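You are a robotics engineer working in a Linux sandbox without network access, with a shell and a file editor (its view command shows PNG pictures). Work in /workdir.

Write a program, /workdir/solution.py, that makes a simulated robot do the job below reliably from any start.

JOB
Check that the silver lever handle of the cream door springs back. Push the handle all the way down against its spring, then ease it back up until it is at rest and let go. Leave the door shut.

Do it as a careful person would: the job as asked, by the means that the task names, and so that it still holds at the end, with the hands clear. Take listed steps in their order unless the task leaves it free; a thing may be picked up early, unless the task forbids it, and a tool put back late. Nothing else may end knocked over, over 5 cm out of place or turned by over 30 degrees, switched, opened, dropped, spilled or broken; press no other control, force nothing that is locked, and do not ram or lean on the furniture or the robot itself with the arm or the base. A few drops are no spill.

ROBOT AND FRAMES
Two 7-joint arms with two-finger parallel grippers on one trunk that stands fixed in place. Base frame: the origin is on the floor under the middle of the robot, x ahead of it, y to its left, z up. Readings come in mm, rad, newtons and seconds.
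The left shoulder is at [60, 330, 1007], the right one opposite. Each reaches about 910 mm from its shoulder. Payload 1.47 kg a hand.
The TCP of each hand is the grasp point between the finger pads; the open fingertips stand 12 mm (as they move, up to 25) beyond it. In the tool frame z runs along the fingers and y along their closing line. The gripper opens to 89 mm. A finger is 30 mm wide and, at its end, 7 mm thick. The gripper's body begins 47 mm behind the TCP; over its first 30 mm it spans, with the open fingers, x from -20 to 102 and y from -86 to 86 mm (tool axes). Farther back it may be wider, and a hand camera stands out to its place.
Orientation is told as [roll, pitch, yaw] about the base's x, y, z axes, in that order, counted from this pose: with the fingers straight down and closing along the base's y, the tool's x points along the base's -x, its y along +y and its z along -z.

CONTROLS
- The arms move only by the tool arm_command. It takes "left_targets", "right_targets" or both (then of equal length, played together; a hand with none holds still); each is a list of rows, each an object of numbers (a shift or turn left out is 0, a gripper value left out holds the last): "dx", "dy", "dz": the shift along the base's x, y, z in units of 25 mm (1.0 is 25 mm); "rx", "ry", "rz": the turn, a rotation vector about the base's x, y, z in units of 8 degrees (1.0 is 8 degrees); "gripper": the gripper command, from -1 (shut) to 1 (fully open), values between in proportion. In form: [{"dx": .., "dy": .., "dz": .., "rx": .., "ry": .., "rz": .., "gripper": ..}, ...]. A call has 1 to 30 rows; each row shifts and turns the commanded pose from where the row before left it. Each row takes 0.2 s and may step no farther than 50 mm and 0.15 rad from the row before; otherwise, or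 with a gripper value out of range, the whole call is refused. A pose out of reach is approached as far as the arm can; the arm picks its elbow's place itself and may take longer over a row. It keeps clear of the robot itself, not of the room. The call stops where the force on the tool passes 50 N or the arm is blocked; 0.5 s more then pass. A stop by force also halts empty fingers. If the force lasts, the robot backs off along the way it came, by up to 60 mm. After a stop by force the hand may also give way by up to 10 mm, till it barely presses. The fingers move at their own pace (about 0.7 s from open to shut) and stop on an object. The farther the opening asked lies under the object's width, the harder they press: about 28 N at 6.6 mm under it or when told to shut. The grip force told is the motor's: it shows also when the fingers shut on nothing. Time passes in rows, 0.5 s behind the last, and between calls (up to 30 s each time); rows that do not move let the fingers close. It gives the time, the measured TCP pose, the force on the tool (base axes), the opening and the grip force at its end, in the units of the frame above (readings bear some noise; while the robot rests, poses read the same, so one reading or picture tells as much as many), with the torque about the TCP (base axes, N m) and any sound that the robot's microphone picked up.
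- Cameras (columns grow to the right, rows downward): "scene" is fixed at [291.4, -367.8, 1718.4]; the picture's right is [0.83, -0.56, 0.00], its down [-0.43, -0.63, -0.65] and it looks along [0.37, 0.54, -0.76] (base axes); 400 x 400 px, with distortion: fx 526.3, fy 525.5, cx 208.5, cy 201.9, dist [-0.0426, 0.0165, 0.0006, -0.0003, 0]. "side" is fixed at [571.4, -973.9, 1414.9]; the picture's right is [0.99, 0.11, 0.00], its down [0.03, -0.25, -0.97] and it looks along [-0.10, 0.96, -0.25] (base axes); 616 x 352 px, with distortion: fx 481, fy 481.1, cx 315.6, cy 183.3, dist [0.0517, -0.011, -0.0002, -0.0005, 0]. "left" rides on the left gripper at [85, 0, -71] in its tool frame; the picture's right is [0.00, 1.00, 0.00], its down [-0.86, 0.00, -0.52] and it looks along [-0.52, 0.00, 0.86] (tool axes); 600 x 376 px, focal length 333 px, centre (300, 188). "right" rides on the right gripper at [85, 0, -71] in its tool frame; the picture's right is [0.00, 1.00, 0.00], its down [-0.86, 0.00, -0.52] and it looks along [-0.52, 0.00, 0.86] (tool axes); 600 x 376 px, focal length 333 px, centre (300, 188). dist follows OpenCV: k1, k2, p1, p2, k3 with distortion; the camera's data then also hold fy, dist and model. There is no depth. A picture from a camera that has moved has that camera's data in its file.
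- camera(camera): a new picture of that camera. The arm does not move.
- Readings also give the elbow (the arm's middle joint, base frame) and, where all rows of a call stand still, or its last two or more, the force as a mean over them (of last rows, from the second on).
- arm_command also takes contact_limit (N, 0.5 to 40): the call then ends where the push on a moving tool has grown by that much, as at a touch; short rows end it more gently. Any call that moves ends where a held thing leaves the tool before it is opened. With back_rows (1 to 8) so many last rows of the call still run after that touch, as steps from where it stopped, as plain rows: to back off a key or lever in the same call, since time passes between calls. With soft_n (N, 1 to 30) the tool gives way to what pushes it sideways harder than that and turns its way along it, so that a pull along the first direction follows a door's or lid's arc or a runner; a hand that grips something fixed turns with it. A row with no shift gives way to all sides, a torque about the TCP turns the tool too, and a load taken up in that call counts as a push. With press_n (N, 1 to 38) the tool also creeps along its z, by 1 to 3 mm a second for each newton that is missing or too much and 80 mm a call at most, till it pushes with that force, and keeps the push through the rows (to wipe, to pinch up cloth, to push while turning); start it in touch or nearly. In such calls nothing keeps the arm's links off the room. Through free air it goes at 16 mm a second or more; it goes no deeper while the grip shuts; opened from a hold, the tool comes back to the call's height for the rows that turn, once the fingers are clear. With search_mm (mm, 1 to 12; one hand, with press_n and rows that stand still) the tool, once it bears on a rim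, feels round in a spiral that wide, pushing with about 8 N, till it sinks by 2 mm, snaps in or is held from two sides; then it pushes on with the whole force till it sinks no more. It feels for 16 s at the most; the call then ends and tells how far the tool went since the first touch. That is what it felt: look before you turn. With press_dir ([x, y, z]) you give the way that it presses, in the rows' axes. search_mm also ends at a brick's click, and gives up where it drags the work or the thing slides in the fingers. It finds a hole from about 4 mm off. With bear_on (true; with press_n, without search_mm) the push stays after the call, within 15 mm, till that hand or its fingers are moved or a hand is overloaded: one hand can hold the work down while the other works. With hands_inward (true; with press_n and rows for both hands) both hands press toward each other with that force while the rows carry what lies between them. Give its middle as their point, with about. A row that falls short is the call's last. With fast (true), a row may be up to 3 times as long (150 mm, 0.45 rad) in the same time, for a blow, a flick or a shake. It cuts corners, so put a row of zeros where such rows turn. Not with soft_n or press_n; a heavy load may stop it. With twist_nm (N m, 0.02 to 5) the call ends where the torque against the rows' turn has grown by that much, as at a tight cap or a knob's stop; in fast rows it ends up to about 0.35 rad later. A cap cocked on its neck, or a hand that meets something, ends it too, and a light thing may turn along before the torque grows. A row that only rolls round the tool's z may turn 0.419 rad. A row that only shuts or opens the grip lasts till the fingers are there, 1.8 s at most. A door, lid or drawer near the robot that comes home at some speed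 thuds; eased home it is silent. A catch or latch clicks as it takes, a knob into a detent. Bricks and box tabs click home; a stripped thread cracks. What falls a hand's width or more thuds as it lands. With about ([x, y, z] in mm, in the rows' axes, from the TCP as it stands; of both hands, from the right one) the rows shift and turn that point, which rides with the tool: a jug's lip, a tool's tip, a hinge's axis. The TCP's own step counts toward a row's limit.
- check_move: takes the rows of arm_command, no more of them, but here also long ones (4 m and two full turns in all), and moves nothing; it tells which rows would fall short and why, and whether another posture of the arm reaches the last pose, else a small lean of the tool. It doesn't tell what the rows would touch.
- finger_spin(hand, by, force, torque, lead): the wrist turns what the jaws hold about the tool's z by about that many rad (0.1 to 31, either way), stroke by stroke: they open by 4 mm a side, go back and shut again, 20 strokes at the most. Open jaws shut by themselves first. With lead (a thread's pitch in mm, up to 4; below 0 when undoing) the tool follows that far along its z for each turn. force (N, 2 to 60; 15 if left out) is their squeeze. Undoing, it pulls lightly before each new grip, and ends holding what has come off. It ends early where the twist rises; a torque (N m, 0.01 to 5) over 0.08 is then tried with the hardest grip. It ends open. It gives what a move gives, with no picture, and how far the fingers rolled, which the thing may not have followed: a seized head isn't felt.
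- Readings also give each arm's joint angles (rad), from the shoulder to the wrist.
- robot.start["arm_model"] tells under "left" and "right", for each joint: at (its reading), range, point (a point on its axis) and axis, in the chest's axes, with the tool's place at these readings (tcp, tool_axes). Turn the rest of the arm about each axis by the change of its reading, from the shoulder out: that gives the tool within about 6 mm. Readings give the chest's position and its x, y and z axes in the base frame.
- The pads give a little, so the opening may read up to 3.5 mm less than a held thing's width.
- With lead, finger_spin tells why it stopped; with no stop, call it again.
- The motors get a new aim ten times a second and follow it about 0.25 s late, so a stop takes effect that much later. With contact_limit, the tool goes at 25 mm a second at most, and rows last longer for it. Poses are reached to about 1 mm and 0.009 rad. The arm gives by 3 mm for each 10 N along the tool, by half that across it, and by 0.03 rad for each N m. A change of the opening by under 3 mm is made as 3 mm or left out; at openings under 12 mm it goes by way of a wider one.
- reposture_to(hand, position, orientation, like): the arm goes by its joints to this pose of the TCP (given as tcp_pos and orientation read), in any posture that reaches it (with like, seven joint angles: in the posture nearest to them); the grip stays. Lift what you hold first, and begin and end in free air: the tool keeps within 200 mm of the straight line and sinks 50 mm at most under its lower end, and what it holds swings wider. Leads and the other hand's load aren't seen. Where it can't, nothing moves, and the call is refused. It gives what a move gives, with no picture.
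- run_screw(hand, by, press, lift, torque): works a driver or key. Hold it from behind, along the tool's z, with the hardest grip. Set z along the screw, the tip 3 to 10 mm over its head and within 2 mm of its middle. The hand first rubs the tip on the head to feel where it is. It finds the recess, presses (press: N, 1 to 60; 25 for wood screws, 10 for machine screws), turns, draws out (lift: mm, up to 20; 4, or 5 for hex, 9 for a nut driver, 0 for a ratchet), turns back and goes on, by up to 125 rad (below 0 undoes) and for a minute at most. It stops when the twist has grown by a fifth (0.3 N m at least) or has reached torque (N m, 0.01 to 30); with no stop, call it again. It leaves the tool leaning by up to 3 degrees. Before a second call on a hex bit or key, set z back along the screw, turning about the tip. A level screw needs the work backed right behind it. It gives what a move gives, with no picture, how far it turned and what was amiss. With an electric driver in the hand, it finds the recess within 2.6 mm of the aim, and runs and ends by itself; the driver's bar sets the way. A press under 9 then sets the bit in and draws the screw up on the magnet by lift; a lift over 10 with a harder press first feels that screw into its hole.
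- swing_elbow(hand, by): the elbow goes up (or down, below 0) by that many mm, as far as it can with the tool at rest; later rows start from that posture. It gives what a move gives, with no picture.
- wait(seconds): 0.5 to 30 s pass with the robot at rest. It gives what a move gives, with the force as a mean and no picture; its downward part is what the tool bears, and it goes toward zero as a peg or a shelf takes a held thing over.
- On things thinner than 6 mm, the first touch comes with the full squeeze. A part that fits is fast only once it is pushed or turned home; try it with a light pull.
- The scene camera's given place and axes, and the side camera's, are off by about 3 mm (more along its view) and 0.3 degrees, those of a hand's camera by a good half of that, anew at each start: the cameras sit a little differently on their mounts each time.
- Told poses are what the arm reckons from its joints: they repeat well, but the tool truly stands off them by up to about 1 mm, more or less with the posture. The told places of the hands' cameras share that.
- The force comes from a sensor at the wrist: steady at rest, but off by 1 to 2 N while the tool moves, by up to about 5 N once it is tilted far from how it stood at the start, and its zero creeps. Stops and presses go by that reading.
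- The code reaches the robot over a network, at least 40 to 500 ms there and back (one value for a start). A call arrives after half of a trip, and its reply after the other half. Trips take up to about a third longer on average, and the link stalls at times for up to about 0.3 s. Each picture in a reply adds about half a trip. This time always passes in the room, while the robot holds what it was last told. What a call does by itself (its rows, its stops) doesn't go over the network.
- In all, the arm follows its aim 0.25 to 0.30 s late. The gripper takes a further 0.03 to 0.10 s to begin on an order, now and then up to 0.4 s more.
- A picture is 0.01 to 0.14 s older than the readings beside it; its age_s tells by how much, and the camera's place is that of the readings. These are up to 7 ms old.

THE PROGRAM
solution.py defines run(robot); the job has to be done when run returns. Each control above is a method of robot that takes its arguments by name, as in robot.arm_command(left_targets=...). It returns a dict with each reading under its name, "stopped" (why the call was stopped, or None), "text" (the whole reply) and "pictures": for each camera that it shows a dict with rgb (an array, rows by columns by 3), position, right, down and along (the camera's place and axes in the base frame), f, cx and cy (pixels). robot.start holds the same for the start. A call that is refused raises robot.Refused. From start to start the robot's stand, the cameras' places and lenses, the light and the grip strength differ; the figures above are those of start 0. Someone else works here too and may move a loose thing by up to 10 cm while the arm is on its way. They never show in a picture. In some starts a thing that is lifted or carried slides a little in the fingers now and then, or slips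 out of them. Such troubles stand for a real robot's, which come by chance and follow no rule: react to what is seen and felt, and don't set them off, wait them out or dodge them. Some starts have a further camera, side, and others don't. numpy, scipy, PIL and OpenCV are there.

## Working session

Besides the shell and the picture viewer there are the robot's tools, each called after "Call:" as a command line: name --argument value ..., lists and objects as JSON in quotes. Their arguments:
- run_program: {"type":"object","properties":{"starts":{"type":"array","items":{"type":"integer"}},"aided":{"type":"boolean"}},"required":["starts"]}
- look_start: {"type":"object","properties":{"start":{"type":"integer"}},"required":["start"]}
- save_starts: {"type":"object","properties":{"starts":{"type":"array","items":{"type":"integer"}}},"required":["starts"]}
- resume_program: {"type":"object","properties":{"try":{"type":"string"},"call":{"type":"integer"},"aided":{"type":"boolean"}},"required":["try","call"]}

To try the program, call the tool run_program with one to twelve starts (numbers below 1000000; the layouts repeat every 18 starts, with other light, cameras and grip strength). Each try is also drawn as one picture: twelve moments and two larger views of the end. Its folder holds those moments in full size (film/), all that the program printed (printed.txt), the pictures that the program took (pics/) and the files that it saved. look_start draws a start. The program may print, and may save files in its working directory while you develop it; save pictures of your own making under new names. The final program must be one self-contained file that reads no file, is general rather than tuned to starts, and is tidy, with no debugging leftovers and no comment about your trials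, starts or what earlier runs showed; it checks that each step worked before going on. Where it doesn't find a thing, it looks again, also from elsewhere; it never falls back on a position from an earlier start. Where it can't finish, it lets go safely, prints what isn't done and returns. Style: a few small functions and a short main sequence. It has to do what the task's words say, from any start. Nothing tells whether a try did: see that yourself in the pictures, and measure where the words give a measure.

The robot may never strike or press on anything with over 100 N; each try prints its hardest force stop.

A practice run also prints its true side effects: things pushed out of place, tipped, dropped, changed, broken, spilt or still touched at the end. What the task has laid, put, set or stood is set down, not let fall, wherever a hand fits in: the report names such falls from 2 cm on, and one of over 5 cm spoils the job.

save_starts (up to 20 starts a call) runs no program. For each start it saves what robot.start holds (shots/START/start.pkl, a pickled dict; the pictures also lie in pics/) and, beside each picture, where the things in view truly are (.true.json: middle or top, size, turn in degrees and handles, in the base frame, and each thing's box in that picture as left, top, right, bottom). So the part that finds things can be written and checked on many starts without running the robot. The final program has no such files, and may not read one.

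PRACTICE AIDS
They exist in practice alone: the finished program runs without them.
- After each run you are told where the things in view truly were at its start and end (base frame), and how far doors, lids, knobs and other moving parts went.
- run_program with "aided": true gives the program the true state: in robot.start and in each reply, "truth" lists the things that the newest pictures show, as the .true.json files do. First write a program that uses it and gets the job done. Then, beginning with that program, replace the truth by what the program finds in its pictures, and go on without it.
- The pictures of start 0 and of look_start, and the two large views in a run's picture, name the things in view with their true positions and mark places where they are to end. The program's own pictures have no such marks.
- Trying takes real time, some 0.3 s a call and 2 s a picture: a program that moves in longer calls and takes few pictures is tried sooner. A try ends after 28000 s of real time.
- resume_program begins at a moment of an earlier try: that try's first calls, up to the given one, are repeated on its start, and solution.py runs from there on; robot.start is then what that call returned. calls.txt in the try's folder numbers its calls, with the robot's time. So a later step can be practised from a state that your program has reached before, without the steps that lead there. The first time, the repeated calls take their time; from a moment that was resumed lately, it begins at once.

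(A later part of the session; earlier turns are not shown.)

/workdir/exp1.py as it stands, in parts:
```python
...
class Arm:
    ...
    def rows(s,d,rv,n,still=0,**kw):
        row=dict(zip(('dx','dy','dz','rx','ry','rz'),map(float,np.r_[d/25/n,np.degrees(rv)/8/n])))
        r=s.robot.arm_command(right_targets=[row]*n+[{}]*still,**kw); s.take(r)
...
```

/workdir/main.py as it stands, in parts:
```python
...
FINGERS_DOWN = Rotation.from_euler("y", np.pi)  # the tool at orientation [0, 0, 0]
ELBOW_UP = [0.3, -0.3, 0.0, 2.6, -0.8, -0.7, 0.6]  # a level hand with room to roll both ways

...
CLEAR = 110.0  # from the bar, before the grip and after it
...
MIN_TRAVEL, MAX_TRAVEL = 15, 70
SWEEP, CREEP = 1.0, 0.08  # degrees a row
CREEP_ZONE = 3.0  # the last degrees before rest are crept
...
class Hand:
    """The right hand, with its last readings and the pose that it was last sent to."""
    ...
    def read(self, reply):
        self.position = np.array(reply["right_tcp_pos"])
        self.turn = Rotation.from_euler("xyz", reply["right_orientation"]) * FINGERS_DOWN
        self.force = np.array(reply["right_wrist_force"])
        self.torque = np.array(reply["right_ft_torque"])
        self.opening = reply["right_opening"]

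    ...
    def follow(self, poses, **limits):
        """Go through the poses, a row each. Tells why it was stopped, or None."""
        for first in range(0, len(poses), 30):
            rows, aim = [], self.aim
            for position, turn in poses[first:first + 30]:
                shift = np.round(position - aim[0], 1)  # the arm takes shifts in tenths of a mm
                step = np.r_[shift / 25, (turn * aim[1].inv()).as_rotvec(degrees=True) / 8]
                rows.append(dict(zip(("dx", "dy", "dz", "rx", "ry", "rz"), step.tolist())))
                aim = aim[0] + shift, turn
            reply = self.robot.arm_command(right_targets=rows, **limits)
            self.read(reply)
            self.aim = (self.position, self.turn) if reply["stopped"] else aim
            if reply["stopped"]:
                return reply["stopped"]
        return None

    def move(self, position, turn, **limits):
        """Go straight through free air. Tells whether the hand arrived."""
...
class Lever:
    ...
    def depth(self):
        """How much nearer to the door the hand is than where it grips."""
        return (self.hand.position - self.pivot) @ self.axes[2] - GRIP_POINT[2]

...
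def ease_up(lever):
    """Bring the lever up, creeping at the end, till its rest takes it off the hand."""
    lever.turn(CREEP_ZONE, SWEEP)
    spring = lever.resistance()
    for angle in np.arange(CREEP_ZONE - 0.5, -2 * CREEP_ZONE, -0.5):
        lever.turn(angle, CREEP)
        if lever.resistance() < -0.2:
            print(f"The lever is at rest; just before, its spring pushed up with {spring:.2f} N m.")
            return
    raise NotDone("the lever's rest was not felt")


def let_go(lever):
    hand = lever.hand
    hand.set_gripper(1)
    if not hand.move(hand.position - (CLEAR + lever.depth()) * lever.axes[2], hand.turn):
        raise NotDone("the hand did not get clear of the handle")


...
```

```bash
cd /workdir && sed -E 's/ q \[[^]]*\]//' runs/018_start12/trace.txt | cut -c1-200 | awk 'NR<=42 || NR>=150'
```

```text
reposture_to t4.4 p[-382.  1160.1  285.3] F[ 0.1 -0.2 -0.4] T[-0.05 -0.02 -0.01] open 88.9 ang None res None now [-0.0, 0.0] None []
arm_command t6.2 p[-382.1 1160.7  284.8] F[-0.1 -0.5 -0.8] T[-0.11  0.01 -0.01] open 88.9 ang None res None now [-0.0, 0.0] None []
arm_command t9.8 p[-516.5 1031.4  373.2] F[ 0.2 -0.6 -0.6] T[-0.11 -0.04  0.01] open 88.9 ang None res None now [-0.0, 0.0] None []
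arm_command t13.8 p[-516.  1031.2  372.4] F[-0.2 -0.7 -0.2] T[-0.11  0.   -0.01] open 88.9 ang None res None now [-0.0, 0.0] None []
arm_command t17.4 p[-526.6 1025.1  391.8] F[-0.6 -0.7 -0.8] T[-0.1   0.06  0.  ] open 88.9 ang None res None now [-0.0, 0.0] None []
arm_command t19.8 p[-439.5 1022.2  390.2] F[-0.1 -1.  -0.8] T[-0.16  0.01  0.  ] open 88.9 ang 0.5 res -0.08 now [-0.0, 0.0] None []
arm_command t24.9 p[-441.3 1023.9  501.4] F[-0.1 -0.6 -0.8] T[-0.11  0.01  0.01] open 88.9 ang -0.6 res -0.04 now [-0.0, 0.0] None []
arm_command t26.8 p[-441.8 1019.8  501.2] F[-1.2 -6.  -1.2] T[-0.06  0.01 -0.1 ] open 15.1 ang 2.2 res -0.57 now [-0.0, 0.0] None []
arm_command t27.7 p[-441.9 1019.8  501.5] F[ 0.4 -1.4 -4.9] T[ 0.05  0.09 -0.11] open 15.1 ang -0.0 res -0.18 now [-0.0, -0.0] None []
arm_command t29.8 p[-442.4 1011.7  501.5] F[ 1.  -1.  -3.5] T[-0.25 -0.1   0.45] open 15.5 ang 5.5 res 0.42 now [5.5, -0.0] None []
arm_command t32.4 p[-441.7 1017.6  501.6] F[ 0.8 -0.8 -3.5] T[-0.21  0.08  0.33] open 15.5 ang 1.5 res 0.31 now [1.5, -0.0] None []
arm_command t34.3 p[-441.7 1018.   501.6] F[ 1.3 -0.8 -2.8] T[-0.17 -0.03  0.27] open 15.5 ang 1.2 res 0.25 now [1.3, -0.0] None []
arm_command t36.3 p[-441.9 1019.1  501.7] F[ 1.3 -0.8 -3.6] T[-0.18  0.01  0.16] open 15.1 ang 0.5 res 0.13 now [0.6, -0.0] None []
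arm_command t38.2 p[-441.9 1018.9  501.7] F[ 0.4  0.9 -0.1] T[-0.09 -0.13 -0.05] open 15.1 ang 0.6 res 0.07 now [0.7, 0.0] None []
arm_command t40.1 p[-441.9 1019.2  501.7] F[-0.1  2.4 -1.3] T[-0.21 -0.03 -0.2 ] open 15.1 ang 0.4 res 0.05 now [0.5, 0.0] None []
arm_command t42.0 p[-441.7 1019.7  501.7] F[ 0.3  1.7 -0.6] T[-0.29 -0.04 -0.15] open 15.1 ang 0.1 res 0.04 now [0.1, 0.0] None []
arm_command t44.1 p[-442.6 1009.1  501.5] F[ 1.   2.4 -1.7] T[ 0.06  0.01 -0.17] open 15.1 ang 7.2 res 0.08 now [7.2, -0.0] None []
arm_command t46.6 p[-442.  1016.4  501.8] F[-0.1  1.3 -0.3] T[-0.28  0.05 -0.07] open 15.1 ang 2.3 res 0.09 now [2.4, 0.0] None []
arm_command t53.3 p[-441.9 1017.7  501.6] F[ 0.3  2.2 -0.6] T[ 0.   -0.18 -0.18] open 15.1 ang 1.4 res 0.05 now [1.4, 0.0] None []
arm_command t60.0 p[-442.1 1018.5  501.8] F[-0.9  2.  -0.9] T[ 0.01  0.49 -0.08] open 15.1 ang 0.9 res 0.13 now [0.8, 0.0] None []
arm_command t66.7 p[-442.  1019.9  501.7] F[ 1.   1.  -0.1] T[-0.22 -0.39 -0.33] open 15.1 ang -0.1 res -0.2 now [-0.0, 0.0] None []
arm_command t68.8 p[-442.6 1009.4  501.9] F[ 0.2  2.  -0.4] T[-0.28  0.02 -0.06] open 15.1 ang 7.0 res 0.16 now [7.0, 0.0] None []
arm_command t71.3 p[-442.  1015.9  502. ] F[-0.5  1.9 -0.6] T[-0.15 -0.17 -0.15] open 15.1 ang 2.6 res 0.06 now [2.6, 0.0] None []
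arm_command t74.5 p[-442.1 1017.6  501.9] F[ 0.4  2.1 -0.4] T[-0.19 -0.42 -0.16] open 15.1 ang 1.5 res 0.06 now [1.5, 0.0] None []
arm_command t78.2 p[-441.9 1019.3  502.1] F[ 0.4  3.5 -0.6] T[-0.07  0.07 -0.24] open 15.1 ang 0.3 res 0.1 now [0.5, 0.0] None []
arm_command t81.9 p[-442.  1020.2  502.1] F[ 0.6  4.  -0.4] T[-0.25 -0.38 -0.78] open 15.5 ang -0.3 res -0.39 now [-0.0, 0.0] None []
arm_command t83.0 p[-442.  1019.8  502.1] F[-0.1  1.4 -0.3] T[-0.22  0.02 -0.09] open 15.1 ang -0.0 res 0.07 now [0.3, 0.0] None []
arm_command t85.1 p[-442.7 1009.5  501.8] F[-0.6  2.1 -0.1] T[ 0.1  -0.05 -0.1 ] open 15.1 ang 7.0 res 0.11 now [7.0, 0.0] None []
arm_command t87.6 p[-442.  1015.9  501.8] F[-0.2  1.7 -0.5] T[-0.29 -0.08 -0.13] open 15.1 ang 2.6 res 0.06 now [2.7, 0.0] None []
arm_command t93.3 p[-441.9 1016.8  502. ] F[-0.6  4.1 -1. ] T[ 0.08  0.48 -0.27] open 15.5 ang 2.0 res 0.12 now [2.0, 0.0] None []
arm_command t99.0 p[-442.1 1019.2  502.1] F[-0.1  4.1 -1.1] T[-0.07  0.1  -0.31] open 15.5 ang 0.4 res 0.08 now [0.5, 0.0] None []
arm_command t104.8 p[-441.9 1020.   501.9] F[-0.1  2.7 -0.1] T[-0.29 -0.38 -0.83] open 15.5 ang -0.1 res -0.55 now [-0.0, 0.0] None []
arm_command t105.9 p[-441.9 1019.7  501.9] F[-0.2  0.9 -0.2] T[-0.16 -0.15 -0.07] open 15.1 ang 0.1 res 0.05 now [0.2, 0.0] None []
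arm_command t108.0 p[-442.6 1009.4  502.1] F[-0.8  0.1 -0.3] T[-0.32  0.11  0.11] open 15.1 ang 7.0 res 0.15 now [7.0, 0.0] None []
arm_command t110.5 p[-441.9 1015.8  502. ] F[ 0.6  0.  -0.8] T[-0.1   0.03  0.08] open 15.1 ang 2.7 res 0.13 now [2.7, 0.0] None []
arm_command t112.4 p[-441.9 1016.2  502. ] F[-0.2  1.4 -0.1] T[ 0.13 -0.03 -0.04] open 15.1 ang 2.4 res 0.11 now [2.3, 0.0] None []
arm_command t114.3 p[-441.7 1017.2  502.1] F[-0.4  0.1  0.4] T[-0.05  0.03  0.02] open 15.1 ang 1.7 res 0.07 now [1.7, 0.0] None []
arm_command t116.2 p[-441.6 1018.   502.3] F[-0.6  0.7  0.1] T[-0.06  0.05 -0.02] open 15.1 ang 1.2 res 0.08 now [1.2, 0.0] None []
arm_command t118.1 p[-441.7 1019.   501.9] F[-0.8  1.4 -0.6] T[-0.33  0.02 -0.08] open 15.1 ang 0.5 res 0.08 now [0.6, 0.0] None []
arm_command t120.0 p[-441.7 1019.5  501.8] F[-0.8  1.3 -0.6] T[-0.15  0.09 -0.08] open 15.1 ang 0.2 res 0.08 now [0.2, 0.0] None []
arm_command t121.9 p[-442.1 1019.8  502. ] F[ 0.3  0.1 -0.6] T[-0.27 -0.35 -0.38] open 15.1 ang -0.0 res -0.33 now [-0.0, 0.0] None []
arm_command t124.3 p[-442.6 1009.4  501.8] F[-0.3  1.2 -1. ] T[-0.01  0.24  0.01] open 15.1 ang 7.0 res 0.15 now [6.9, 0.0] None []
arm_command t502.5 p[-441.9 1019.6  502.5] F[-0.4 -4.5 -1.2] T[-0.23  0.45  0.39] open 15.1 ang 0.1 res 0.05 now [-0.0, 0.1] None []
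arm_command t504.8 p[-442.9 1008.9  502.3] F[ 1.1 -0.5  0.6] T[-0.15 -0.43  0.52] open 15.5 ang 7.4 res 0.53 now [7.1, 0.1] None []
arm_command t507.4 p[-442.3 1015.8  502.8] F[ 1.1 -0.5 -0.3] T[-0.08 -0.22  0.55] open 15.5 ang 2.7 res 0.56 now [2.6, 0.1] None []
arm_command t510.5 p[-442.2 1016.8  502.9] F[-0.7 -0.7 -0.8] T[-0.26  0.48  0.54] open 15.5 ang 2.0 res 0.53 now [2.0, 0.1] None []
arm_command t514.2 p[-442.1 1018.1  502.4] F[ 1.  -0.6 -0.3] T[-0.14 -0.42  0.24] open 15.1 ang 1.1 res 0.24 now [1.0, 0.1] None []
arm_command t517.9 p[-442.1 1019.2  502.6] F[ 0.1  4.4 -1.3] T[ 0.12  0.01 -0.26] open 15.1 ang 0.4 res 0.15 now [0.3, 0.1] None []
arm_command t521.6 p[-442.  1019.6  502.8] F[0.8 3.8 0.2] T[-0.16 -0.36 -0.5 ] open 15.5 ang 0.1 res -0.13 now [-0.0, 0.1] None []
arm_command t522.7 p[-442.1 1018.3  502.2] F[-0.  -0.5 -0.8] T[-0.03  0.07  0.3 ] open 15.1 ang 1.0 res 0.3 now [0.9, 0.1] None []
arm_command t524.8 p[-442.7 1008.9  502.1] F[-0.2 -0.3 -0.1] T[-0.12 -0.41  0.46] open 15.5 ang 7.4 res 0.48 now [7.1, 0.1] None []
arm_command t527.3 p[-442.2 1015.6  502.6] F[ 0.2 -0.6 -1.6] T[-0.08  0.07  0.49] open 15.5 ang 2.8 res 0.49 now [2.7, 0.1] None []
arm_command t533.0 p[-442.3 1015.1  502.8] F[-0.1  2.4 -1.1] T[ 0.05 -0.11 -0.19] open 15.1 ang 3.2 res 0.05 now [3.0, 0.1] None []
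arm_command t538.7 p[-442.1 1017.3  502.7] F[-0.6  3.  -0.9] T[-0.08  0.06 -0.19] open 15.1 ang 1.7 res 0.11 now [1.5, 0.1] None []
arm_command t544.4 p[-442.1 1019.6  502.3] F[-0.3  1.  -0.4] T[-0.25  0.05 -0.04] open 15.1 ang 0.1 res 0.1 now [0.0, 0.1] None []
arm_command t545.6 p[-442.  1018.4  502.1] F[-0.6 -0.4 -0.4] T[-0.17  0.08  0.41] open 15.1 ang 0.9 res 0.42 now [0.8, 0.1] None []
arm_command t548.3 p[-441.9 1019.3  502.3] F[-0.4 -0.6 -0.4] T[-0.11  0.06  0.01] open 88.9 ang 0.3 res 0.0 now [-0.0, 0.1] None []
arm_command t550.2 p[-439.5 1018.4  389.8] F[-0.2 -0.5 -0.5] T[-0.09  0.03  0.01] open 88.9 ang 0.9 res 0.01 now [-0.0, 0.1] None []
```

```bash
cd /workdir && cat > exp_round.py <<'EOF'

def run(robot):
    hand = Hand(robot)
    sign = 1
    for step in (0.00004, 0.00006, 0.00014, 0.00016, 0.00024, 0.00026, 0.00037, 0.00044):
        t0 = hand.turn
        for _ in range(15): hand.read(robot.arm_command(right_targets=[{'rz': sign * np.degrees(step) / 8}] * 30))
        print('rz', step, ((hand.turn * t0.inv()).as_rotvec() / 450 * 1e4).round(2))
        sign = -sign
EOF
cat main.py exp_round.py > solution.py
```

```text
(no output)
```

Call:
run_program --starts '[0]' --aided true

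```text
start 0: the program ran to its end; ended at 850 s after 120 calls; force stops 0; side effects: none; picture: runs/019_start0/film.png
truly, at the start (base frame, mm): door lever middle [679.0, 130.0, 1021.0], turned to -0.0 degrees (shut 0.0, open 40.0); door middle [475.0, 334.0, 999.0], turned to 0.0 degrees (shut 0.0, open 100.0)
truly, at the end (base frame, mm): door lever middle [679.0, 130.0, 1021.0], turned to -0.0 degrees (shut 0.0, open 40.0); door middle [475.0, 334.0, 999.0], turned to 0.0 degrees (shut 0.0, open 100.0)
truly, parts that move: door lever turns from 0 (shut) to 40 (open) degrees: -0 at the start, -0 to -0 on the way, -0 at the end; door turns from 0 (shut) to 100 (open) degrees: 0 at the start, 0 to 0 on the way, 0 at the end
rz 4e-05 [0. 0. 0.]
rz 6e-05 [0. 0. 0.]
rz 0.00014 [ 0.   -0.    1.76]
rz 0.00016 [-0.04 -0.   -1.8 ]
rz 0.00024 [-0.   -0.    1.73]
rz 0.00026 [ 0.02  0.   -1.73]
rz 0.00037 [-0.02 -0.    3.51]
rz 0.00044 [ 0.    0.   -5.24]
```

```bash
cd /workdir && python3 - <<'EOF'
s = open('main.py').read()
s = s.replace('''                shift = np.round(position - aim[0], 1)  # the arm takes shifts in tenths of a mm
                step = np.r_[shift / 25, (turn * aim[1].inv()).as_rotvec(degrees=True) / 8]
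                rows.append(dict(zip(("dx", "dy", "dz", "rx", "ry", "rz"), step.tolist())))
                aim = aim[0] + shift, turn
''', '''                # A row resolves 0.1 mm and 0.01 degrees; what is left goes into the next one.
                shift = np.round(position - aim[0], 1)
                swing = np.round((turn * aim[1].inv()).as_rotvec(degrees=True), 2)
                rows.append(dict(zip(ROW_KEYS, np.r_[shift / 25, swing / 8].tolist())))
                aim = aim[0] + shift, Rotation.from_rotvec(swing, degrees=True) * aim[1]
''')
s = s.replace('''ELBOW_UP = [''', '''ROW_KEYS = ("dx", "dy", "dz", "rx", "ry", "rz")
ELBOW_UP = [''')
s = s.replace("SWEEP, CREEP = 1.0, 0.08", "SWEEP, CREEP = 1.0, 0.03")
s = s.replace("    for angle in np.arange(CREEP_ZONE - 0.5, -2 * CREEP_ZONE, -0.5):\n", "    for angle in np.arange(CREEP_ZONE, -2 * CREEP_ZONE, -30 * CREEP)[1:]:\n")
s = s.replace('''    if not hand.move(hand.position - (CLEAR + lever.depth()) * lever.axes[2], hand.turn):
        raise''', '''    hand.move(hand.position - (CLEAR + lever.depth()) * lever.axes[2], hand.turn)
    if lever.depth() > -CLEAR / 2:
        raise''')
open('main.py', 'w').write(s)
EOF
cat main.py dev.py > solution.py; python3 -c "import solution"
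```

```text
(no output)
```

Call:
run_program --starts '[10,30,1,17,27,28,29,31,32,33,34,35]' --aided true

```text
start 10: the program ran to its end; ended at 89 s after 42 calls; force stops 0; side effects: none; picture: runs/020_start10/film.png
truly, at the start (base frame, mm): door lever middle [750.0, 59.0, 1021.0], turned to -0.0 degrees (shut 0.0, open 40.0); door middle [546.0, 263.0, 999.0], turned to 0.0 degrees (shut 0.0, open 100.0)
truly, at the end (base frame, mm): door lever middle [750.0, 59.0, 1021.0], turned to -0.0 degrees (shut 0.0, open 40.0); door middle [546.0, 263.0, 999.0], turned to 0.0 degrees (shut 0.0, open 100.0)
truly, parts that move: door lever turns from 0 (shut) to 40 (open) degrees: -0 at the start, -0 to 40 on the way, -0 at the end; door turns from 0 (shut) to 100 (open) degrees: 0 at the start, 0 to 0 on the way, 0 at the end
search 0.60
bar angle 2.5
pivot err [ 2.7  4.2 -0.8] scores [0.7, 0.71]
The lever stops 41 degrees down.
HEARD 70.2 ['heard: thud']
The lever is at rest; just before, its spring pushed up with 0.04 N m.
bar angle 2.0
Done: the handle went down to its stop and is back at rest; the door is shut.
maxF 5.8

start 30: the program ran to its end; ended at 92 s after 42 calls; force stops 0; side effects: none; picture: runs/020_start30/film.png
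truly, at the start (base frame, mm): door lever middle [750.0, 59.0, 1021.0], turned to -0.0 degrees (shut 0.0, open 40.0); door middle [546.0, 263.0, 999.0], turned to 0.0 degrees (shut 0.0, open 100.0)
truly, at the end (base frame, mm): door lever middle [750.0, 59.0, 1021.0], turned to -0.0 degrees (shut 0.0, open 40.0); door middle [546.0, 263.0, 999.0], turned to -0.0 degrees (shut 0.0, open 100.0)
truly, parts that move: door lever turns from 0 (shut) to 40 (open) degrees: -0 at the start, -0 to 40 on the way, -0 at the end; door turns from 0 (shut) to 100 (open) degrees: 0 at the start, 0 to 0 on the way, -0 at the end
search 0.62
bar angle 2.25
pivot err [3.6 4.  4.7] scores [0.65, 0.69]
The lever stops 42 degrees down.
The lever is at rest; just before, its spring pushed up with 0.10 N m.
bar angle 2.5
Done: the handle went down to its stop and is back at rest; the door is shut.
maxF 7.7

start 1: the program ran to its end; ended at 100 s after 42 calls; force stops 0; side effects: none; picture: runs/020_start1/film.png
truly, at the start (base frame, mm): door lever middle [750.0, 59.0, 1021.0], turned to -0.0 degrees (shut 0.0, open 40.0); door middle [546.0, 263.0, 999.0], turned to 0.0 degrees (shut 0.0, open 100.0)
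truly, at the end (base frame, mm): door lever middle [750.0, 59.0, 1021.0], turned to -0.0 degrees (shut 0.0, open 40.0); door middle [546.0, 263.0, 999.0], turned to 0.0 degrees (shut 0.0, open 100.0)
truly, parts that move: door lever turns from 0 (shut) to 40 (open) degrees: -0 at the start, -0 to 40 on the way, -0 at the end; door turns from 0 (shut) to 100 (open) degrees: 0 at the start, 0 to 0 on the way, 0 at the end
search 0.66
bar angle 1.0
pivot err [-0.4  2.2 -0.5] scores [0.73, 0.66]
The lever stops 40 degrees down.
The lever is at rest; just before, its spring pushed up with 0.16 N m.
bar angle 2.0
Done: the handle went down to its stop and is back at rest; the door is shut.
maxF 10.2

start 17: the program ran to its end; ended at 94 s after 42 calls; force stops 0; side effects: none; picture: runs/020_start17/film.png
truly, at the start (base frame, mm): door lever middle [715.0, 94.0, 1021.0], turned to -0.0 degrees (shut 0.0, open 40.0); door middle [511.0, 298.0, 999.0], turned to 0.0 degrees (shut 0.0, open 100.0)
truly, at the end (base frame, mm): door lever middle [715.0, 94.0, 1021.0], turned to -0.0 degrees (shut 0.0, open 40.0); door middle [511.0, 298.0, 999.0], turned to 0.0 degrees (shut 0.0, open 100.0)
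truly, parts that move: door lever turns from 0 (shut) to 40 (open) degrees: -0 at the start, -0 to 40 on the way, -0 at the end; door turns from 0 (shut) to 100 (open) degrees: 0 at the start, 0 to 0 on the way, 0 at the end
search 0.63
bar angle 2.0
pivot err [ 2.9 -0.8  0.8] scores [0.68, 0.73]
The lever stops 41 degrees down.
The lever is at rest; just before, its spring pushed up with 0.10 N m.
bar angle 2.0
Done: the handle went down to its stop and is back at rest; the door is shut.
maxF 5.9

start 27: the program ran to its end; ended at 94 s after 42 calls; force stops 0; side effects: none; picture: runs/020_start27/film.png
truly, at the start (base frame, mm): door lever middle [679.0, 130.0, 1021.0], turned to -0.0 degrees (shut 0.0, open 40.0); door middle [475.0, 334.0, 999.0], turned to 0.0 degrees (shut 0.0, open 100.0)
truly, at the end (base frame, mm): door lever middle [679.0, 130.0, 1021.0], turned to -0.0 degrees (shut 0.0, open 40.0); door middle [475.0, 334.0, 999.0], turned to -0.0 degrees (shut 0.0, open 100.0)
truly, parts that move: door lever turns from 0 (shut) to 40 (open) degrees: -0 at the start, -0 to 40 on the way, -0 at the end; door turns from 0 (shut) to 100 (open) degrees: 0 at the start, 0 to 0 on the way, -0 at the end
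search 0.63
bar angle 2.5
pivot err [0.6 1.  0.8] scores [0.77, 0.66]
The lever stops 41 degrees down.
The lever is at rest; just before, its spring pushed up with 0.13 N m.
bar angle 2.25
Done: the handle went down to its stop and is back at rest; the door is shut.
maxF 5.3

start 28: the program ran to its end; ended at 92 s after 42 calls; force stops 0; side effects: none; picture: runs/020_start28/film.png
truly, at the start (base frame, mm): door lever middle [750.0, 59.0, 1021.0], turned to -0.0 degrees (shut 0.0, open 40.0); door middle [546.0, 263.0, 999.0], turned to 0.0 degrees (shut 0.0, open 100.0)
truly, at the end (base frame, mm): door lever middle [750.0, 59.0, 1021.0], turned to -0.0 degrees (shut 0.0, open 40.0); door middle [546.0, 263.0, 999.0], turned to -0.0 degrees (shut 0.0, open 100.0)
truly, parts that move: door lever turns from 0 (shut) to 40 (open) degrees: -0 at the start, -0 to 40 on the way, -0 at the end; door turns from 0 (shut) to 100 (open) degrees: 0 at the start, 0 to 0 on the way, -0 at the end
search 0.62
bar angle 2.25
pivot err [ 1.   1.2 -0.3] scores [0.7, 0.71]
The lever stops 40 degrees down.
The lever is at rest; just before, its spring pushed up with 0.35 N m.
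bar angle 2.0
Done: the handle went down to its stop and is back at rest; the door is shut.
maxF 7.9

start 29: the program ran to its end; ended at 94 s after 42 calls; force stops 0; side effects: none; picture: runs/020_start29/film.png
truly, at the start (base frame, mm): door lever middle [715.0, 94.0, 1021.0], turned to -0.0 degrees (shut 0.0, open 40.0); door middle [511.0, 298.0, 999.0], turned to 0.0 degrees (shut 0.0, open 100.0)
truly, at the end (base frame, mm): door lever middle [715.0, 94.0, 1021.0], turned to -0.0 degrees (shut 0.0, open 40.0); door middle [511.0, 298.0, 999.0], turned to 0.0 degrees (shut 0.0, open 100.0)
truly, parts that move: door lever turns from 0 (shut) to 40 (open) degrees: -0 at the start, -0 to 40 on the way, -0 at the end; door turns from 0 (shut) to 100 (open) degrees: 0 at the start, 0 to 0 on the way, 0 at the end
search 0.67
bar angle 2.25
pivot err [-0.5  1.  -1.4] scores [0.66, 0.65]
The lever stops 40 degrees down.
The lever is at rest; just before, its spring pushed up with 0.19 N m.
bar angle 2.25
Done: the handle went down to its stop and is back at rest; the door is shut.
maxF 6.7

start 31: the program ran to its end; ended at 101 s after 43 calls; force stops 0; side effects: none; picture: runs/020_start31/film.png
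truly, at the start (base frame, mm): door lever middle [715.0, 94.0, 1021.0], turned to -0.0 degrees (shut 0.0, open 40.0); door middle [511.0, 298.0, 999.0], turned to 0.0 degrees (shut 0.0, open 100.0)
truly, at the end (base frame, mm): door lever middle [715.0, 94.0, 1021.0], turned to -0.0 degrees (shut 0.0, open 40.0); door middle [511.0, 298.0, 999.0], turned to -0.0 degrees (shut 0.0, open 100.0)
truly, parts that move: door lever turns from 0 (shut) to 40 (open) degrees: -0 at the start, -0 to 40 on the way, -0 at the end; door turns from 0 (shut) to 100 (open) degrees: 0 at the start, 0 to 0 on the way, -0 at the end
search 0.68
bar angle 2.75
pivot err [-1.9  2.5 -4.5] scores [0.67, 0.59]
The lever stops 40 degrees down.
The lever is at rest; just before, its spring pushed up with 0.11 N m.
bar angle 2.75
Done: the handle went down to its stop and is back at rest; the door is shut.
maxF 7.4

start 32: the program ran to its end; ended at 112 s after 42 calls; force stops 0; side effects: none; picture: runs/020_start32/film.png
truly, at the start (base frame, mm): door lever middle [750.0, 59.0, 1021.0], turned to -0.0 degrees (shut 0.0, open 40.0); door middle [546.0, 263.0, 999.0], turned to 0.0 degrees (shut 0.0, open 100.0)
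truly, at the end (base frame, mm): door lever middle [750.0, 59.0, 1021.0], turned to -0.0 degrees (shut 0.0, open 40.0); door middle [546.0, 263.0, 999.0], turned to 0.0 degrees (shut 0.0, open 100.0)
truly, parts that move: door lever turns from 0 (shut) to 40 (open) degrees: -0 at the start, -0 to 40 on the way, -0 at the end; door turns from 0 (shut) to 100 (open) degrees: 0 at the start, 0 to 0 on the way, 0 at the end
search 0.66
bar angle 2.0
pivot err [-3.7  2.  -4. ] scores [0.7, 0.7]
The lever stops 40 degrees down.
The lever is at rest; just before, its spring pushed up with 0.10 N m.
bar angle 2.0
Done: the handle went down to its stop and is back at rest; the door is shut.
maxF 7.0

start 33: the program ran to its end; ended at 97 s after 42 calls; force stops 0; side effects: none; picture: runs/020_start33/film.png
truly, at the start (base frame, mm): door lever middle [715.0, 94.0, 1021.0], turned to -0.0 degrees (shut 0.0, open 40.0); door middle [511.0, 298.0, 999.0], turned to 0.0 degrees (shut 0.0, open 100.0)
truly, at the end (base frame, mm): door lever middle [715.0, 94.0, 1021.0], turned to -0.0 degrees (shut 0.0, open 40.0); door middle [511.0, 298.0, 999.0], turned to -0.0 degrees (shut 0.0, open 100.0)
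truly, parts that move: door lever turns from 0 (shut) to 40 (open) degrees: -0 at the start, -0 to 40 on the way, -0 at the end; door turns from 0 (shut) to 100 (open) degrees: 0 at the start, 0 to 0 on the way, -0 at the end
search 0.66
bar angle 1.5
pivot err [-0.7  1.5 -1.3] scores [0.71, 0.7]
The lever stops 40 degrees down.
The lever is at rest; just before, its spring pushed up with 0.22 N m.
bar angle 2.25
Done: the handle went down to its stop and is back at rest; the door is shut.
maxF 6.2

start 34: the program ran to its end; ended at 90 s after 42 calls; force stops 0; side effects: none; picture: runs/020_start34/film.png
truly, at the start (base frame, mm): door lever middle [715.0, 94.0, 1021.0], turned to -0.0 degrees (shut 0.0, open 40.0); door middle [511.0, 298.0, 999.0], turned to 0.0 degrees (shut 0.0, open 100.0)
truly, at the end (base frame, mm): door lever middle [714.0, 94.0, 1021.0], turned to -0.0 degrees (shut 0.0, open 40.0); door middle [510.0, 298.0, 999.0], turned to 0.1 degrees (shut 0.0, open 100.0)
truly, parts that move: door lever turns from 0 (shut) to 40 (open) degrees: -0 at the start, -0 to 40 on the way, -0 at the end; door turns from 0 (shut) to 100 (open) degrees: 0 at the start, 0 to 0.1 on the way, 0.1 at the end
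search 0.65
bar angle 2.25
pivot err [-0.9  2.5 -4.7] scores [0.72, 0.68]
The lever stops 41 degrees down.
The lever is at rest; just before, its spring pushed up with 0.09 N m.
bar angle 2.5
Done: the handle went down to its stop and is back at rest; the door is shut.
maxF 6.1

start 35: the program ran to its end; ended at 109 s after 43 calls; force stops 0; side effects: none; picture: runs/020_start35/film.png
truly, at the start (base frame, mm): door lever middle [715.0, 94.0, 1021.0], turned to -0.0 degrees (shut 0.0, open 40.0); door middle [511.0, 298.0, 999.0], turned to 0.0 degrees (shut 0.0, open 100.0)
truly, at the end (base frame, mm): door lever middle [715.0, 94.0, 1021.0], turned to -0.0 degrees (shut 0.0, open 40.0); door middle [511.0, 298.0, 999.0], turned to -0.0 degrees (shut 0.0, open 100.0)
truly, parts that move: door lever turns from 0 (shut) to 40 (open) degrees: -0 at the start, -0 to 40 on the way, -0 at the end; door turns from 0 (shut) to 100 (open) degrees: 0 at the start, 0 to 0 on the way, -0 at the end
search 0.64
bar angle 1.5
pivot err [1.7 1.5 0. ] scores [0.71, 0.68]
The lever stops 41 degrees down.
HEARD 88.3 ['heard: thud']
The lever is at rest; just before, its spring pushed up with 0.17 N m.
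bar angle 0.75
Done: the handle went down to its stop and is back at rest; the door is shut.
maxF 7.8
```

```bash
cd /workdir && for s in 10 35; do sed -E 's/ q \[[^]]*\]//' runs/020_start$s/trace.txt | cut -c1-200 | tail -14; echo; done; cat main.py; awk '{ if (length($0) > 110) print FNR": "length($0) }' main.py; python3 -m pyflakes main.py 2>&1 | head
```

```text
arm_command t43.7 p[-456.2  972.6  498.8] F[-3.2  1.7  0.5] T[-0.04 -0.06  0.34] open 15.5 ang 35.4 res 0.3 now [35.1, 0.0] None []
arm_command t44.7 p[-457.9  970.1  498.8] F[-2.2  1.7 -0.1] T[-0.03  0.02  0.34] open 15.5 ang 37.5 res 0.34 now [36.9, 0.0] None []
arm_command t45.7 p[-459.5  967.7  498.9] F[-3.   2.  -0.4] T[-0.02  0.02  0.36] open 15.5 ang 39.4 res 0.33 now [38.9, 0.0] None []
arm_command t46.6 p[-460.5  966.5  498.9] F[-2.1  3.7 -2.3] T[0.09 0.24 0.83] open 15.5 ang 40.5 res 0.94 now [40.0, -0.0] None []
arm_command t47.6 p[-460.4  966.3  498.9] F[ 0.2  5.6 -1.3] T[-0.14 -0.16  0.95] open 16.5 ang 40.6 res 1.32 now [40.0, -0.0] None []
arm_command t54.2 p[-442.9 1001.6  498.9] F[-2.2  0.9 -0.2] T[ 0.03 -0.07  0.11] open 15.5 ang 13.6 res 0.14 now [13.3, 0.0] None []
arm_command t57.0 p[-440.5 1017.7  498.9] F[-2.8 -0.2 -1.5] T[-0.    0.21  0.07] open 15.2 ang 2.4 res 0.04 now [2.5, -0.0] None []
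arm_command t63.6 p[-440.7 1018.6  499.2] F[-2.3  0.7 -2.1] T[-0.05 -0.09  0.05] open 15.2 ang 1.8 res 0.1 now [1.8, -0.0] None []
arm_command t70.2 p[-440.4 1020.3  498.6] F[-3.5  0.8 -1.3] T[ 0.13 -0.04  0.06] open 15.2 ang 0.7 res 0.11 now [0.8, 0.0] None ['heard: thud']
arm_command t76.8 p[-440.2 1021.2  499.2] F[-3.5  0.2 -1. ] T[-0.13  0.09  0.05] open 15.2 ang 0.1 res 0.06 now [0.1, 0.0] None []
arm_command t83.3 p[-440.2 1021.3  499.4] F[-2.9 -0.6 -0.8] T[-0.04 -0.05 -0.23] open 15.5 ang -0.0 res -0.28 now [-0.0, 0.0] None []
arm_command t85.1 p[-439.4 1022.7  499.4] F[-0.  -0.8  0.1] T[-0.09 -0.05  0.02] open 88.4 ang -0.9 res -0.05 now [-0.0, 0.0] None []
arm_command t86.9 p[-437.2 1023.   387.3] F[ 0.1 -0.5 -0.1] T[-0.04 -0.06  0.01] open 88.4 ang -1.1 res -0.03 now [-0.0, 0.0] None []
arm_command t88.5 p[-523.8 1024.3  387.2] F[ 0.1 -0.6  0.1] T[-0.05 -0.06  0.02] open 88.4 ang -99.9 res 0.02 now [-0.0, 0.0] None []

arm_command t53.5 p[-408.2  966.9  500.4] F[ 0.4  2.4 -0.2] T[ 0.22 -0.02  0.33] open 15.5 ang 38.1 res 0.33 now [37.1, -0.0] None []
arm_command t54.8 p[-410.   964.7  500.3] F[ 1.1  2.3 -1.3] T[0.36 0.2  0.4 ] open 15.5 ang 40.0 res 0.43 now [39.1, -0.0] None []
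arm_command t56.1 p[-410.8  963.4  500.3] F[ 2.   2.3 -0.7] T[ 0.15 -0.18  0.73] open 15.5 ang 41.1 res 0.8 now [40.0, -0.0] None []
arm_command t57.4 p[-411.1  963.6  500.3] F[ 4.7  5.1 -3.5] T[0.3  0.19 0.83] open 16.7 ang 41.1 res 1.23 now [40.0, -0.0] None []
arm_command t64.3 p[-393.2  998.9  500.8] F[-0.2  2.2 -2.6] T[0.37 0.15 0.21] open 15.2 ang 14.1 res 0.2 now [13.8, -0.0] None []
arm_command t67.4 p[-390.7 1015.6  500.8] F[-0.3  2.1 -3.3] T[0.24 0.31 0.18] open 15.2 ang 2.7 res 0.17 now [2.8, -0.0] None []
arm_command t74.4 p[-390.8 1016.7  500.8] F[-1.1  2.2  0.1] T[0.33 0.42 0.13] open 15.2 ang 2.0 res 0.13 now [1.9, 0.0] None []
arm_command t81.3 p[-390.7 1017.7  501. ] F[-0.4  2.9  0.7] T[ 0.28 -0.19  0.01] open 15.2 ang 1.3 res 0.07 now [1.3, 0.0] None []
arm_command t88.3 p[-390.5 1019.1  500.8] F[-1.3  2.3  0.3] T[0.33 0.45 0.13] open 15.2 ang 0.3 res 0.14 now [0.3, 0.0] None ['heard: thud']
arm_command t95.1 p[-390.5 1019.6  500.8] F[-0.2  2.2 -0.4] T[ 0.31  0.16 -0.01] open 15.2 ang -0.0 res -0.02 now [-0.0, 0.0] None []
arm_command t102.0 p[-390.6 1019.8  501.2] F[ 0.1 -0.9 -0.1] T[ 0.36  0.14 -0.4 ] open 15.5 ang -0.1 res -0.67 now [-0.0, 0.0] None []
arm_command t104.2 p[-390.7 1021.9  501.3] F[-0.4  2.4  0.4] T[ 0.34  0.08 -0.01] open 88.7 ang -1.6 res 0.0 now [-0.0, -0.0] None []
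arm_command t106.3 p[-388.7 1021.7  389.8] F[-0.3  2.2  0.3] T[ 0.32  0.07 -0.01] open 88.7 ang -1.4 res -0.01 now [-0.0, -0.0] None []
arm_command t108.2 p[-473.8 1021.1  386.9] F[-0.6  2.2  0.6] T[ 0.31  0.09 -0.  ] open 88.7 ang -103.7 res -0.19 now [-0.0, -0.0] None []

"""Check that a door's lever handle springs back.

The right hand finds the door and its handle with its own camera, grips the bar,
turns it about the spindle down to its stop, eases it back up to rest and lets go.

Lengths are in mm and the lever's angles in degrees, downward. The door's axes are
the rows of a matrix: along the bar, up, and into the door. The pivot is the point
where the spindle meets the door's face.
"""
import cv2
import numpy as np
from scipy.ndimage import map_coordinates
from scipy.spatial.transform import Rotation

UP = np.array([0.0, 0.0, 1.0])
FINGERS_DOWN = Rotation.from_euler("y", np.pi)  # the tool at orientation [0, 0, 0]
ROW_KEYS = ("dx", "dy", "dz", "rx", "ry", "rz")
ELBOW_UP = [0.3, -0.3, 0.0, 2.6, -0.8, -0.7, 0.6]  # a level hand with room to roll both ways

# The handle's shape, from the pivot in the door's axes: the outline of the backplate, the
# kinked bar, the part of it that a close picture takes in, and where the bar is gripped.
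PLATE = np.array([[(-17, 56, -6), (17, 56, -6)], [(-17, -90, -6), (17, -90, -6)],
                  [(-20, 53, -6), (-20, -87, -6)], [(20, 53, -6), (20, -87, -6)]], float)
BAR = np.array([[(25, 1, -58), (57, 3, -58)], [(57, 3, -58), (110, -4, -58)]], float)
NEAR_BAR = np.array([[(25, 1, -58), (57, 3, -58)], [(57, 3, -58), (80, 0, -58)]], float)
GRIP_POINT = np.array([85.0, 0.0, -54.0])
GRIP_SLOPE = 8.0
BAR_WIDTH = (9.0, 26.0)

HANDLE_HEIGHT = 1000.0  # about where door handles sit; the search is centred there
VIEW_DISTANCE = 165.0  # from the door, for close pictures
CLEAR = 110.0  # from the bar, before the grip and after it
KEEP_SHUT = 1.5  # the hand stays this far in, so that the unlatched door rests in its frame
MIN_TRAVEL, MAX_TRAVEL = 15, 70
SWEEP, CREEP = 1.0, 0.03  # degrees a row
CREEP_ZONE = 3.0  # the last degrees before rest are crept


class NotDone(Exception):
    """A step did not work."""


class Missed(NotDone):
    """The bar is not in the fingers, so another try may help."""


# ---------------------------------------------------------------- seeing

def floor_edge(pictures):
    """Where the warm-coloured floor ends: (clarity, the door's axes, its distance)."""
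    spots, warmth = [], []
    for pic in pictures:
        rgb = cv2.blur(pic["rgb"].astype(np.float32), (3, 3))[::3, ::3]
        row, col = 3 * np.indices(rgb.shape[:2])[..., None]
        rays = pic["f"] * pic["along"] + (col - pic["cx"]) * pic["right"] + (row - pic["cy"]) * pic["down"]
        grey = rgb.mean(axis=2)
        use = (rays[..., 2] < -0.5 * pic["f"]) & (grey > 0.45 * np.median(grey))
        spots.append(pic["position"] - rays[use] * pic["position"][2] / rays[use][:, 2:])
        tint = np.log((rgb[use][:, 0] + 1) / (rgb[use][:, 2] + 1))
        warmth.append((tint - tint.mean()) / (tint.std() + 1e-6))
    spots, warmth = np.vstack(spots), np.concatenate(warmth)

    def split(yaw):
        depth = spots[:, :2] @ [np.cos(yaw), np.sin(yaw)]
        order = np.argsort(depth)
        gain = np.cumsum(warmth[order]) / len(order)
        return gain.max(), yaw, depth[order[gain.argmax()]]

    rough = max(map(split, np.radians(np.arange(-90, 91, 3))))[1]
    clarity, yaw, distance = max(map(split, rough + np.radians(np.arange(-3, 3, 0.1))))
    inward = np.array([np.cos(yaw), np.sin(yaw), 0.0])
    return clarity, np.array([np.cross(UP, inward), UP, inward]), distance


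def edge_maps(pic, axes, blur):
    """The strength, 0 to 1, of the picture's level edges and of its upright ones."""
    image = cv2.GaussianBlur(np.log(pic["rgb"].astype(np.float32) + 30), (0, 0), blur)
    grad_y, grad_x = np.gradient(image * blur, axis=(0, 1))
    row, col = np.indices(image.shape[:2])[..., None]
    maps = []
    for way in axes[:2]:
        x = pic["f"] * (way @ pic["right"]) - (col - pic["cx"]) * (way @ pic["along"])
        y = pic["f"] * (way @ pic["down"]) - (row - pic["cy"]) * (way @ pic["along"])
        across = np.linalg.norm(grad_x * y - grad_y * x, axis=2)
        lengthwise = np.linalg.norm(grad_x * x + grad_y * y, axis=2)
        strength = np.maximum(across - lengthwise, 0) / (np.hypot(x, y)[..., 0] + 1e-6)
        maps.append(strength / (strength + 0.04))
    return maps


def match(pic, maps, axes, lines, pivots):
    """How well the handle's lines lie on edges, 0 to 1, for each of the pivots."""
    scores = []
    for start, end in lines:
        rays = pivots[:, None] + np.linspace(start, end, 16) @ axes - pic["position"]
        scale = pic["f"] / (rays @ pic["along"])
        pixels = [pic["cy"] + scale * (rays @ pic["down"]), pic["cx"] + scale * (rays @ pic["right"])]
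        upright = start[0] == end[0]
        scores.append(map_coordinates(maps[int(upright)], pixels, order=1).mean(axis=1))
    return np.exp(np.log(np.array(scores) + 0.01).mean(axis=0))


def best_pivot(pic, axes, lines, centre, reach, step, blur):
    """The (score, pivot) of the lines' best match on a grid around centre."""
    grid = np.meshgrid(*(np.arange(-r, r + s, s) for r, s in zip(reach, step)))
    pivots = centre + np.stack(grid, axis=-1).reshape(-1, 3) @ axes
    scores = match(pic, edge_maps(pic, axes, blur), axes, lines, pivots)
    return scores.max(), pivots[scores.argmax()]


def fit_handle(pic, axes, guess):
    """The (score, pivot) of the handle in a close picture, refined on its backplate."""
    score, rough = best_pivot(pic, axes, [*PLATE, *NEAR_BAR], guess, (32, 40, 36), (2, 2, 4), blur=2.5)
    return score, best_pivot(pic, axes, PLATE, rough, (8, 6, 16), (0.5, 0.5, 1), blur=1.2)[1]


def bar_angle(pic, axes, pivot):
    """The angle at which a band as wide as the bar covers most edges."""
    maps = edge_maps(pic, axes, 1.0)
    band = pivot + np.linspace(-7, 7, 15)[:, None] * UP
    angles = np.arange(-10, 45, 0.25)
    turned = [NEAR_BAR @ Rotation.from_euler("z", angle, degrees=True).as_matrix() for angle in angles]
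    return angles[np.argmax([match(pic, maps, axes, lines, band).mean() for lines in turned])]


# ---------------------------------------------------------------- moving

def spin(axis, degrees):
    return Rotation.from_rotvec(np.radians(degrees) * axis)


def facing(axes, roll, dip=0.0):
    """The tool pointing at the door; roll 0 has the camera on top, 90 on the bar's side."""
    level = Rotation.from_matrix(np.column_stack([UP, -axes[0], axes[2]]))
    return spin(axes[0], dip) * spin(axes[2], -roll) * level


class Hand:
    """The right hand, with its last readings and the pose that it was last sent to."""

    def __init__(self, robot):
        self.robot = robot
        self.read(robot.start)
        self.aim = self.position, self.turn

    def read(self, reply):
        self.position = np.array(reply["right_tcp_pos"])
        self.turn = Rotation.from_euler("xyz", reply["right_orientation"]) * FINGERS_DOWN
        self.force = np.array(reply["right_wrist_force"])
        self.torque = np.array(reply["right_ft_torque"])
        self.opening = reply["right_opening"]

    def look(self):
        return self.robot.camera(camera="right")["pictures"]["right"]

    def set_gripper(self, value):
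        self.read(self.robot.arm_command(right_targets=[{"gripper": value}, {}, {}]))

    def reposture(self, position, turn):
        orientation = (turn * FINGERS_DOWN.inv()).as_euler("xyz")
        self.read(self.robot.reposture_to(hand="right", position=position.tolist(),
                                          orientation=orientation.tolist(), like=ELBOW_UP))
        self.aim = self.position, self.turn

    def follow(self, poses, **limits):
        """Go through the poses, a row each. Tells why it was stopped, or None."""
        for first in range(0, len(poses), 30):
            rows, aim = [], self.aim
            for position, turn in poses[first:first + 30]:
                # A row resolves 0.1 mm and 0.01 degrees; what is left goes into the next one.
                shift = np.round(position - aim[0], 1)
                swing = np.round((turn * aim[1].inv()).as_rotvec(degrees=True), 2)
                rows.append(dict(zip(ROW_KEYS, np.r_[shift / 25, swing / 8].tolist())))
                aim = aim[0] + shift, Rotation.from_rotvec(swing, degrees=True) * aim[1]
            reply = self.robot.arm_command(right_targets=rows, **limits)
            self.read(reply)
            self.aim = (self.position, self.turn) if reply["stopped"] else aim
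            if reply["stopped"]:
                return reply["stopped"]
        return None

    def move(self, position, turn, **limits):
        """Go straight through free air. Tells whether the hand arrived."""
        start, start_turn = self.aim
        shift, swing = position - start, (turn * start_turn.inv()).as_rotvec()
        rows = int(max(np.linalg.norm(shift) / 20, np.linalg.norm(swing) / 0.12)) + 1
        stopped = self.follow([(start + part * shift, Rotation.from_rotvec(part * swing) * start_turn)
                               for part in np.linspace(0, 1, rows + 1)[1:]], **limits)
        self.aim = self.position, self.turn
        near = np.linalg.norm(self.position - position) < 5 and (turn * self.turn.inv()).magnitude() < 0.05
        return near and not stopped


class Lever:
    """The lever as the hand works it."""

    def __init__(self, hand, axes, pivot):
        self.hand, self.axes, self.pivot = hand, axes, pivot
        self.axis = -axes[2]
        self.aim = 0.0
        self.free_moment = 0.0

    def pose(self, angle, depth=KEEP_SHUT):
        """The hand's pose on the bar at this angle, and this much nearer to the door."""
        swing = spin(self.axis, angle)
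        arm = GRIP_POINT @ self.axes + depth * self.axes[2]
        return self.pivot + swing.apply(arm), swing * facing(self.axes, 90 + GRIP_SLOPE)

    def turn(self, end, step):
        """Carry the bar along its arc to this angle, so many degrees a row."""
        rows = max(1, round(abs(end - self.aim) / step))
        arc = [self.pose(angle) for angle in np.linspace(self.aim, end, rows + 1)[1:]]
        stopped = self.hand.follow(arc, contact_limit=20)
        self.aim = self.angle() if stopped else end
        if not BAR_WIDTH[0] < self.hand.opening < BAR_WIDTH[1]:
            raise Missed("the bar is not in the fingers")

    def angle(self):
        along, up, _ = self.axes @ (self.hand.position - self.pivot)
        return np.degrees(np.arctan2(-up, along))

    def depth(self):
        """How much nearer to the door the hand is than where it grips."""
        return (self.hand.position - self.pivot) @ self.axes[2] - GRIP_POINT[2]

    def resistance(self):
        """The moment (N m) about the spindle with which the lever pushes the hand up."""
        moment = self.hand.torque + np.cross((self.hand.position - self.pivot) / 1000, self.hand.force)
        return -moment @ self.axis - self.free_moment


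# ---------------------------------------------------------------- steps

def find_door(hand):
    """The door's axes and distance, seen with the hands pointing down."""
    pictures = [hand.robot.start["pictures"][side] for side in ("left", "right")]
    for shift in ((0, -60, 40), (-40, 60, 0), None):
        clarity, axes, distance = floor_edge(pictures)
        if clarity > 0.3 and 300 < distance < 1000:
            return axes, distance
        if shift:
            hand.move(hand.position + shift, hand.turn, contact_limit=10)
            pictures = [hand.look()]
    raise NotDone("the door was not found")


def find_handle(hand, axes, distance):
    """Face the door and look along it for the handle; gives its rough pivot."""
    post = np.array([hand.position @ axes[0], HANDLE_HEIGHT + 160, distance - 270]) @ axes
    turn = facing(axes, 0, dip=10)
    hand.reposture(post, turn)
    for shift in ((0, 0, 0), (-150, 0, 0), (-150, -120, 40), (100, -120, 40), (-300, 60, 0)):
        if any(shift):
            hand.move(post + shift @ axes, turn)
        centre = np.array([hand.position @ axes[0], HANDLE_HEIGHT, distance]) @ axes
        score, pivot = best_pivot(hand.look(), axes, [*PLATE, *BAR], centre,
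                                  reach=(440, 240, 15), step=(4, 4, 15), blur=2.5)
        if score > 0.42:
            return pivot
    raise NotDone("the handle was not found")


def view_handle(hand, axes, guess, roll):
    """A close picture of the handle and the pivot that it shows."""
    for shift in ((0, 0, 0), (0, 15, -20), (15, -15, 20)):
        if hand.move(guess + np.add(shift, (0, 0, -VIEW_DISTANCE)) @ axes, facing(axes, roll)):
            pic = hand.look()
            score, pivot = fit_handle(pic, axes, guess)
            if score > 0.35:
                return pic, pivot
    raise NotDone("the handle was not seen from close by")


def measure_handle(hand, axes, guess):
    """The pivot and the bar's angle. Views half a turn apart cancel the camera's mounting error."""
    pivots = [guess]
    for roll in (-90, 90):
        hand.move(hand.position, facing(axes, 0))
        pic, pivot = view_handle(hand, axes, pivots[-1], roll)
        pivots.append(pivot)
    return np.mean(pivots[1:], axis=0), bar_angle(pic, axes, pivot)


def grip(lever):
    """Take the bar between the fingers, which centre the hand on it."""
    hand = lever.hand
    if not (hand.move(*lever.pose(0, -CLEAR)) and hand.move(*lever.pose(0, 0), contact_limit=8)):
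        raise Missed("the hand did not get to the bar")
    lever.free_moment = lever.resistance()
    hand.set_gripper(-1)
    lever.pivot = lever.pivot + (hand.position - lever.pose(0)[0]) * UP
    lever.turn(0, SWEEP)


def push_down(lever):
    """Turn the lever down step by step. Tells whether it came to a firm stop far enough down."""
    for angle in range(6, MAX_TRAVEL, 2):
        before = lever.angle()
        lever.turn(angle, SWEEP)
        if lever.angle() < before + 0.6 and lever.resistance() > 0.6:
            print(f"The lever stops {lever.angle():.0f} degrees down.")
            return lever.angle() > MIN_TRAVEL
    return False


def ease_up(lever):
    """Bring the lever up, creeping at the end, till its rest takes it off the hand."""
    lever.turn(CREEP_ZONE, SWEEP)
    spring = lever.resistance()
    for angle in np.arange(CREEP_ZONE, -2 * CREEP_ZONE, -30 * CREEP)[1:]:
        lever.turn(angle, CREEP)
        if lever.resistance() < -0.2:
            print(f"The lever is at rest; just before, its spring pushed up with {spring:.2f} N m.")
            return
    raise NotDone("the lever's rest was not felt")


def let_go(lever):
    hand = lever.hand
    hand.set_gripper(1)
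    hand.move(hand.position - (CLEAR + lever.depth()) * lever.axes[2], hand.turn)
    if lever.depth() > -CLEAR / 2:
        raise NotDone("the hand did not get clear of the handle")


def work_lever(lever):
    """Grip, down, up and let go. A lever that is blocked on the way is eased up as well."""
    try:
        grip(lever)
        shut = lever.depth()
        at_stop = push_down(lever)
        ease_up(lever)
        gap = shut - lever.depth()
    finally:
        let_go(lever)
    if not at_stop:
        raise NotDone("the lever did not go all the way down")
    if gap > 4:
        raise NotDone(f"the door has come open by {gap:.0f} mm")


def confirm_rest(hand, axes, pivot, rest):
    """See that the bar stands as before, now that nothing holds it."""
    pic, pivot = view_handle(hand, axes, pivot, roll=90)
    droop = bar_angle(pic, axes, pivot) - rest
    if abs(droop) > 4:
        raise NotDone(f"the lever stands {droop:.0f} degrees off its rest")


def check_handle(hand, axes, pivot):
    """Measure the handle and work it; start over where the fingers miss or lose the bar."""
    for _ in range(3):
        pivot, rest = measure_handle(hand, axes, pivot)
        try:
            work_lever(Lever(hand, axes, pivot))
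        except Missed as trouble:
            print(f"Missed: {trouble}.")
            continue
        confirm_rest(hand, axes, pivot, rest)
        return
    raise NotDone("the bar could not be held")


def run(robot):
    hand = Hand(robot)
    try:
        axes, distance = find_door(hand)
        pivot = find_handle(hand, axes, distance)
        check_handle(hand, axes, pivot)
        print("Done: the handle went down to its stop and is back at rest; the door is shut.")
    except (NotDone, robot.Refused) as trouble:
        print(f"Not done: {trouble}.")
python3.13: No module named pyflakes
```

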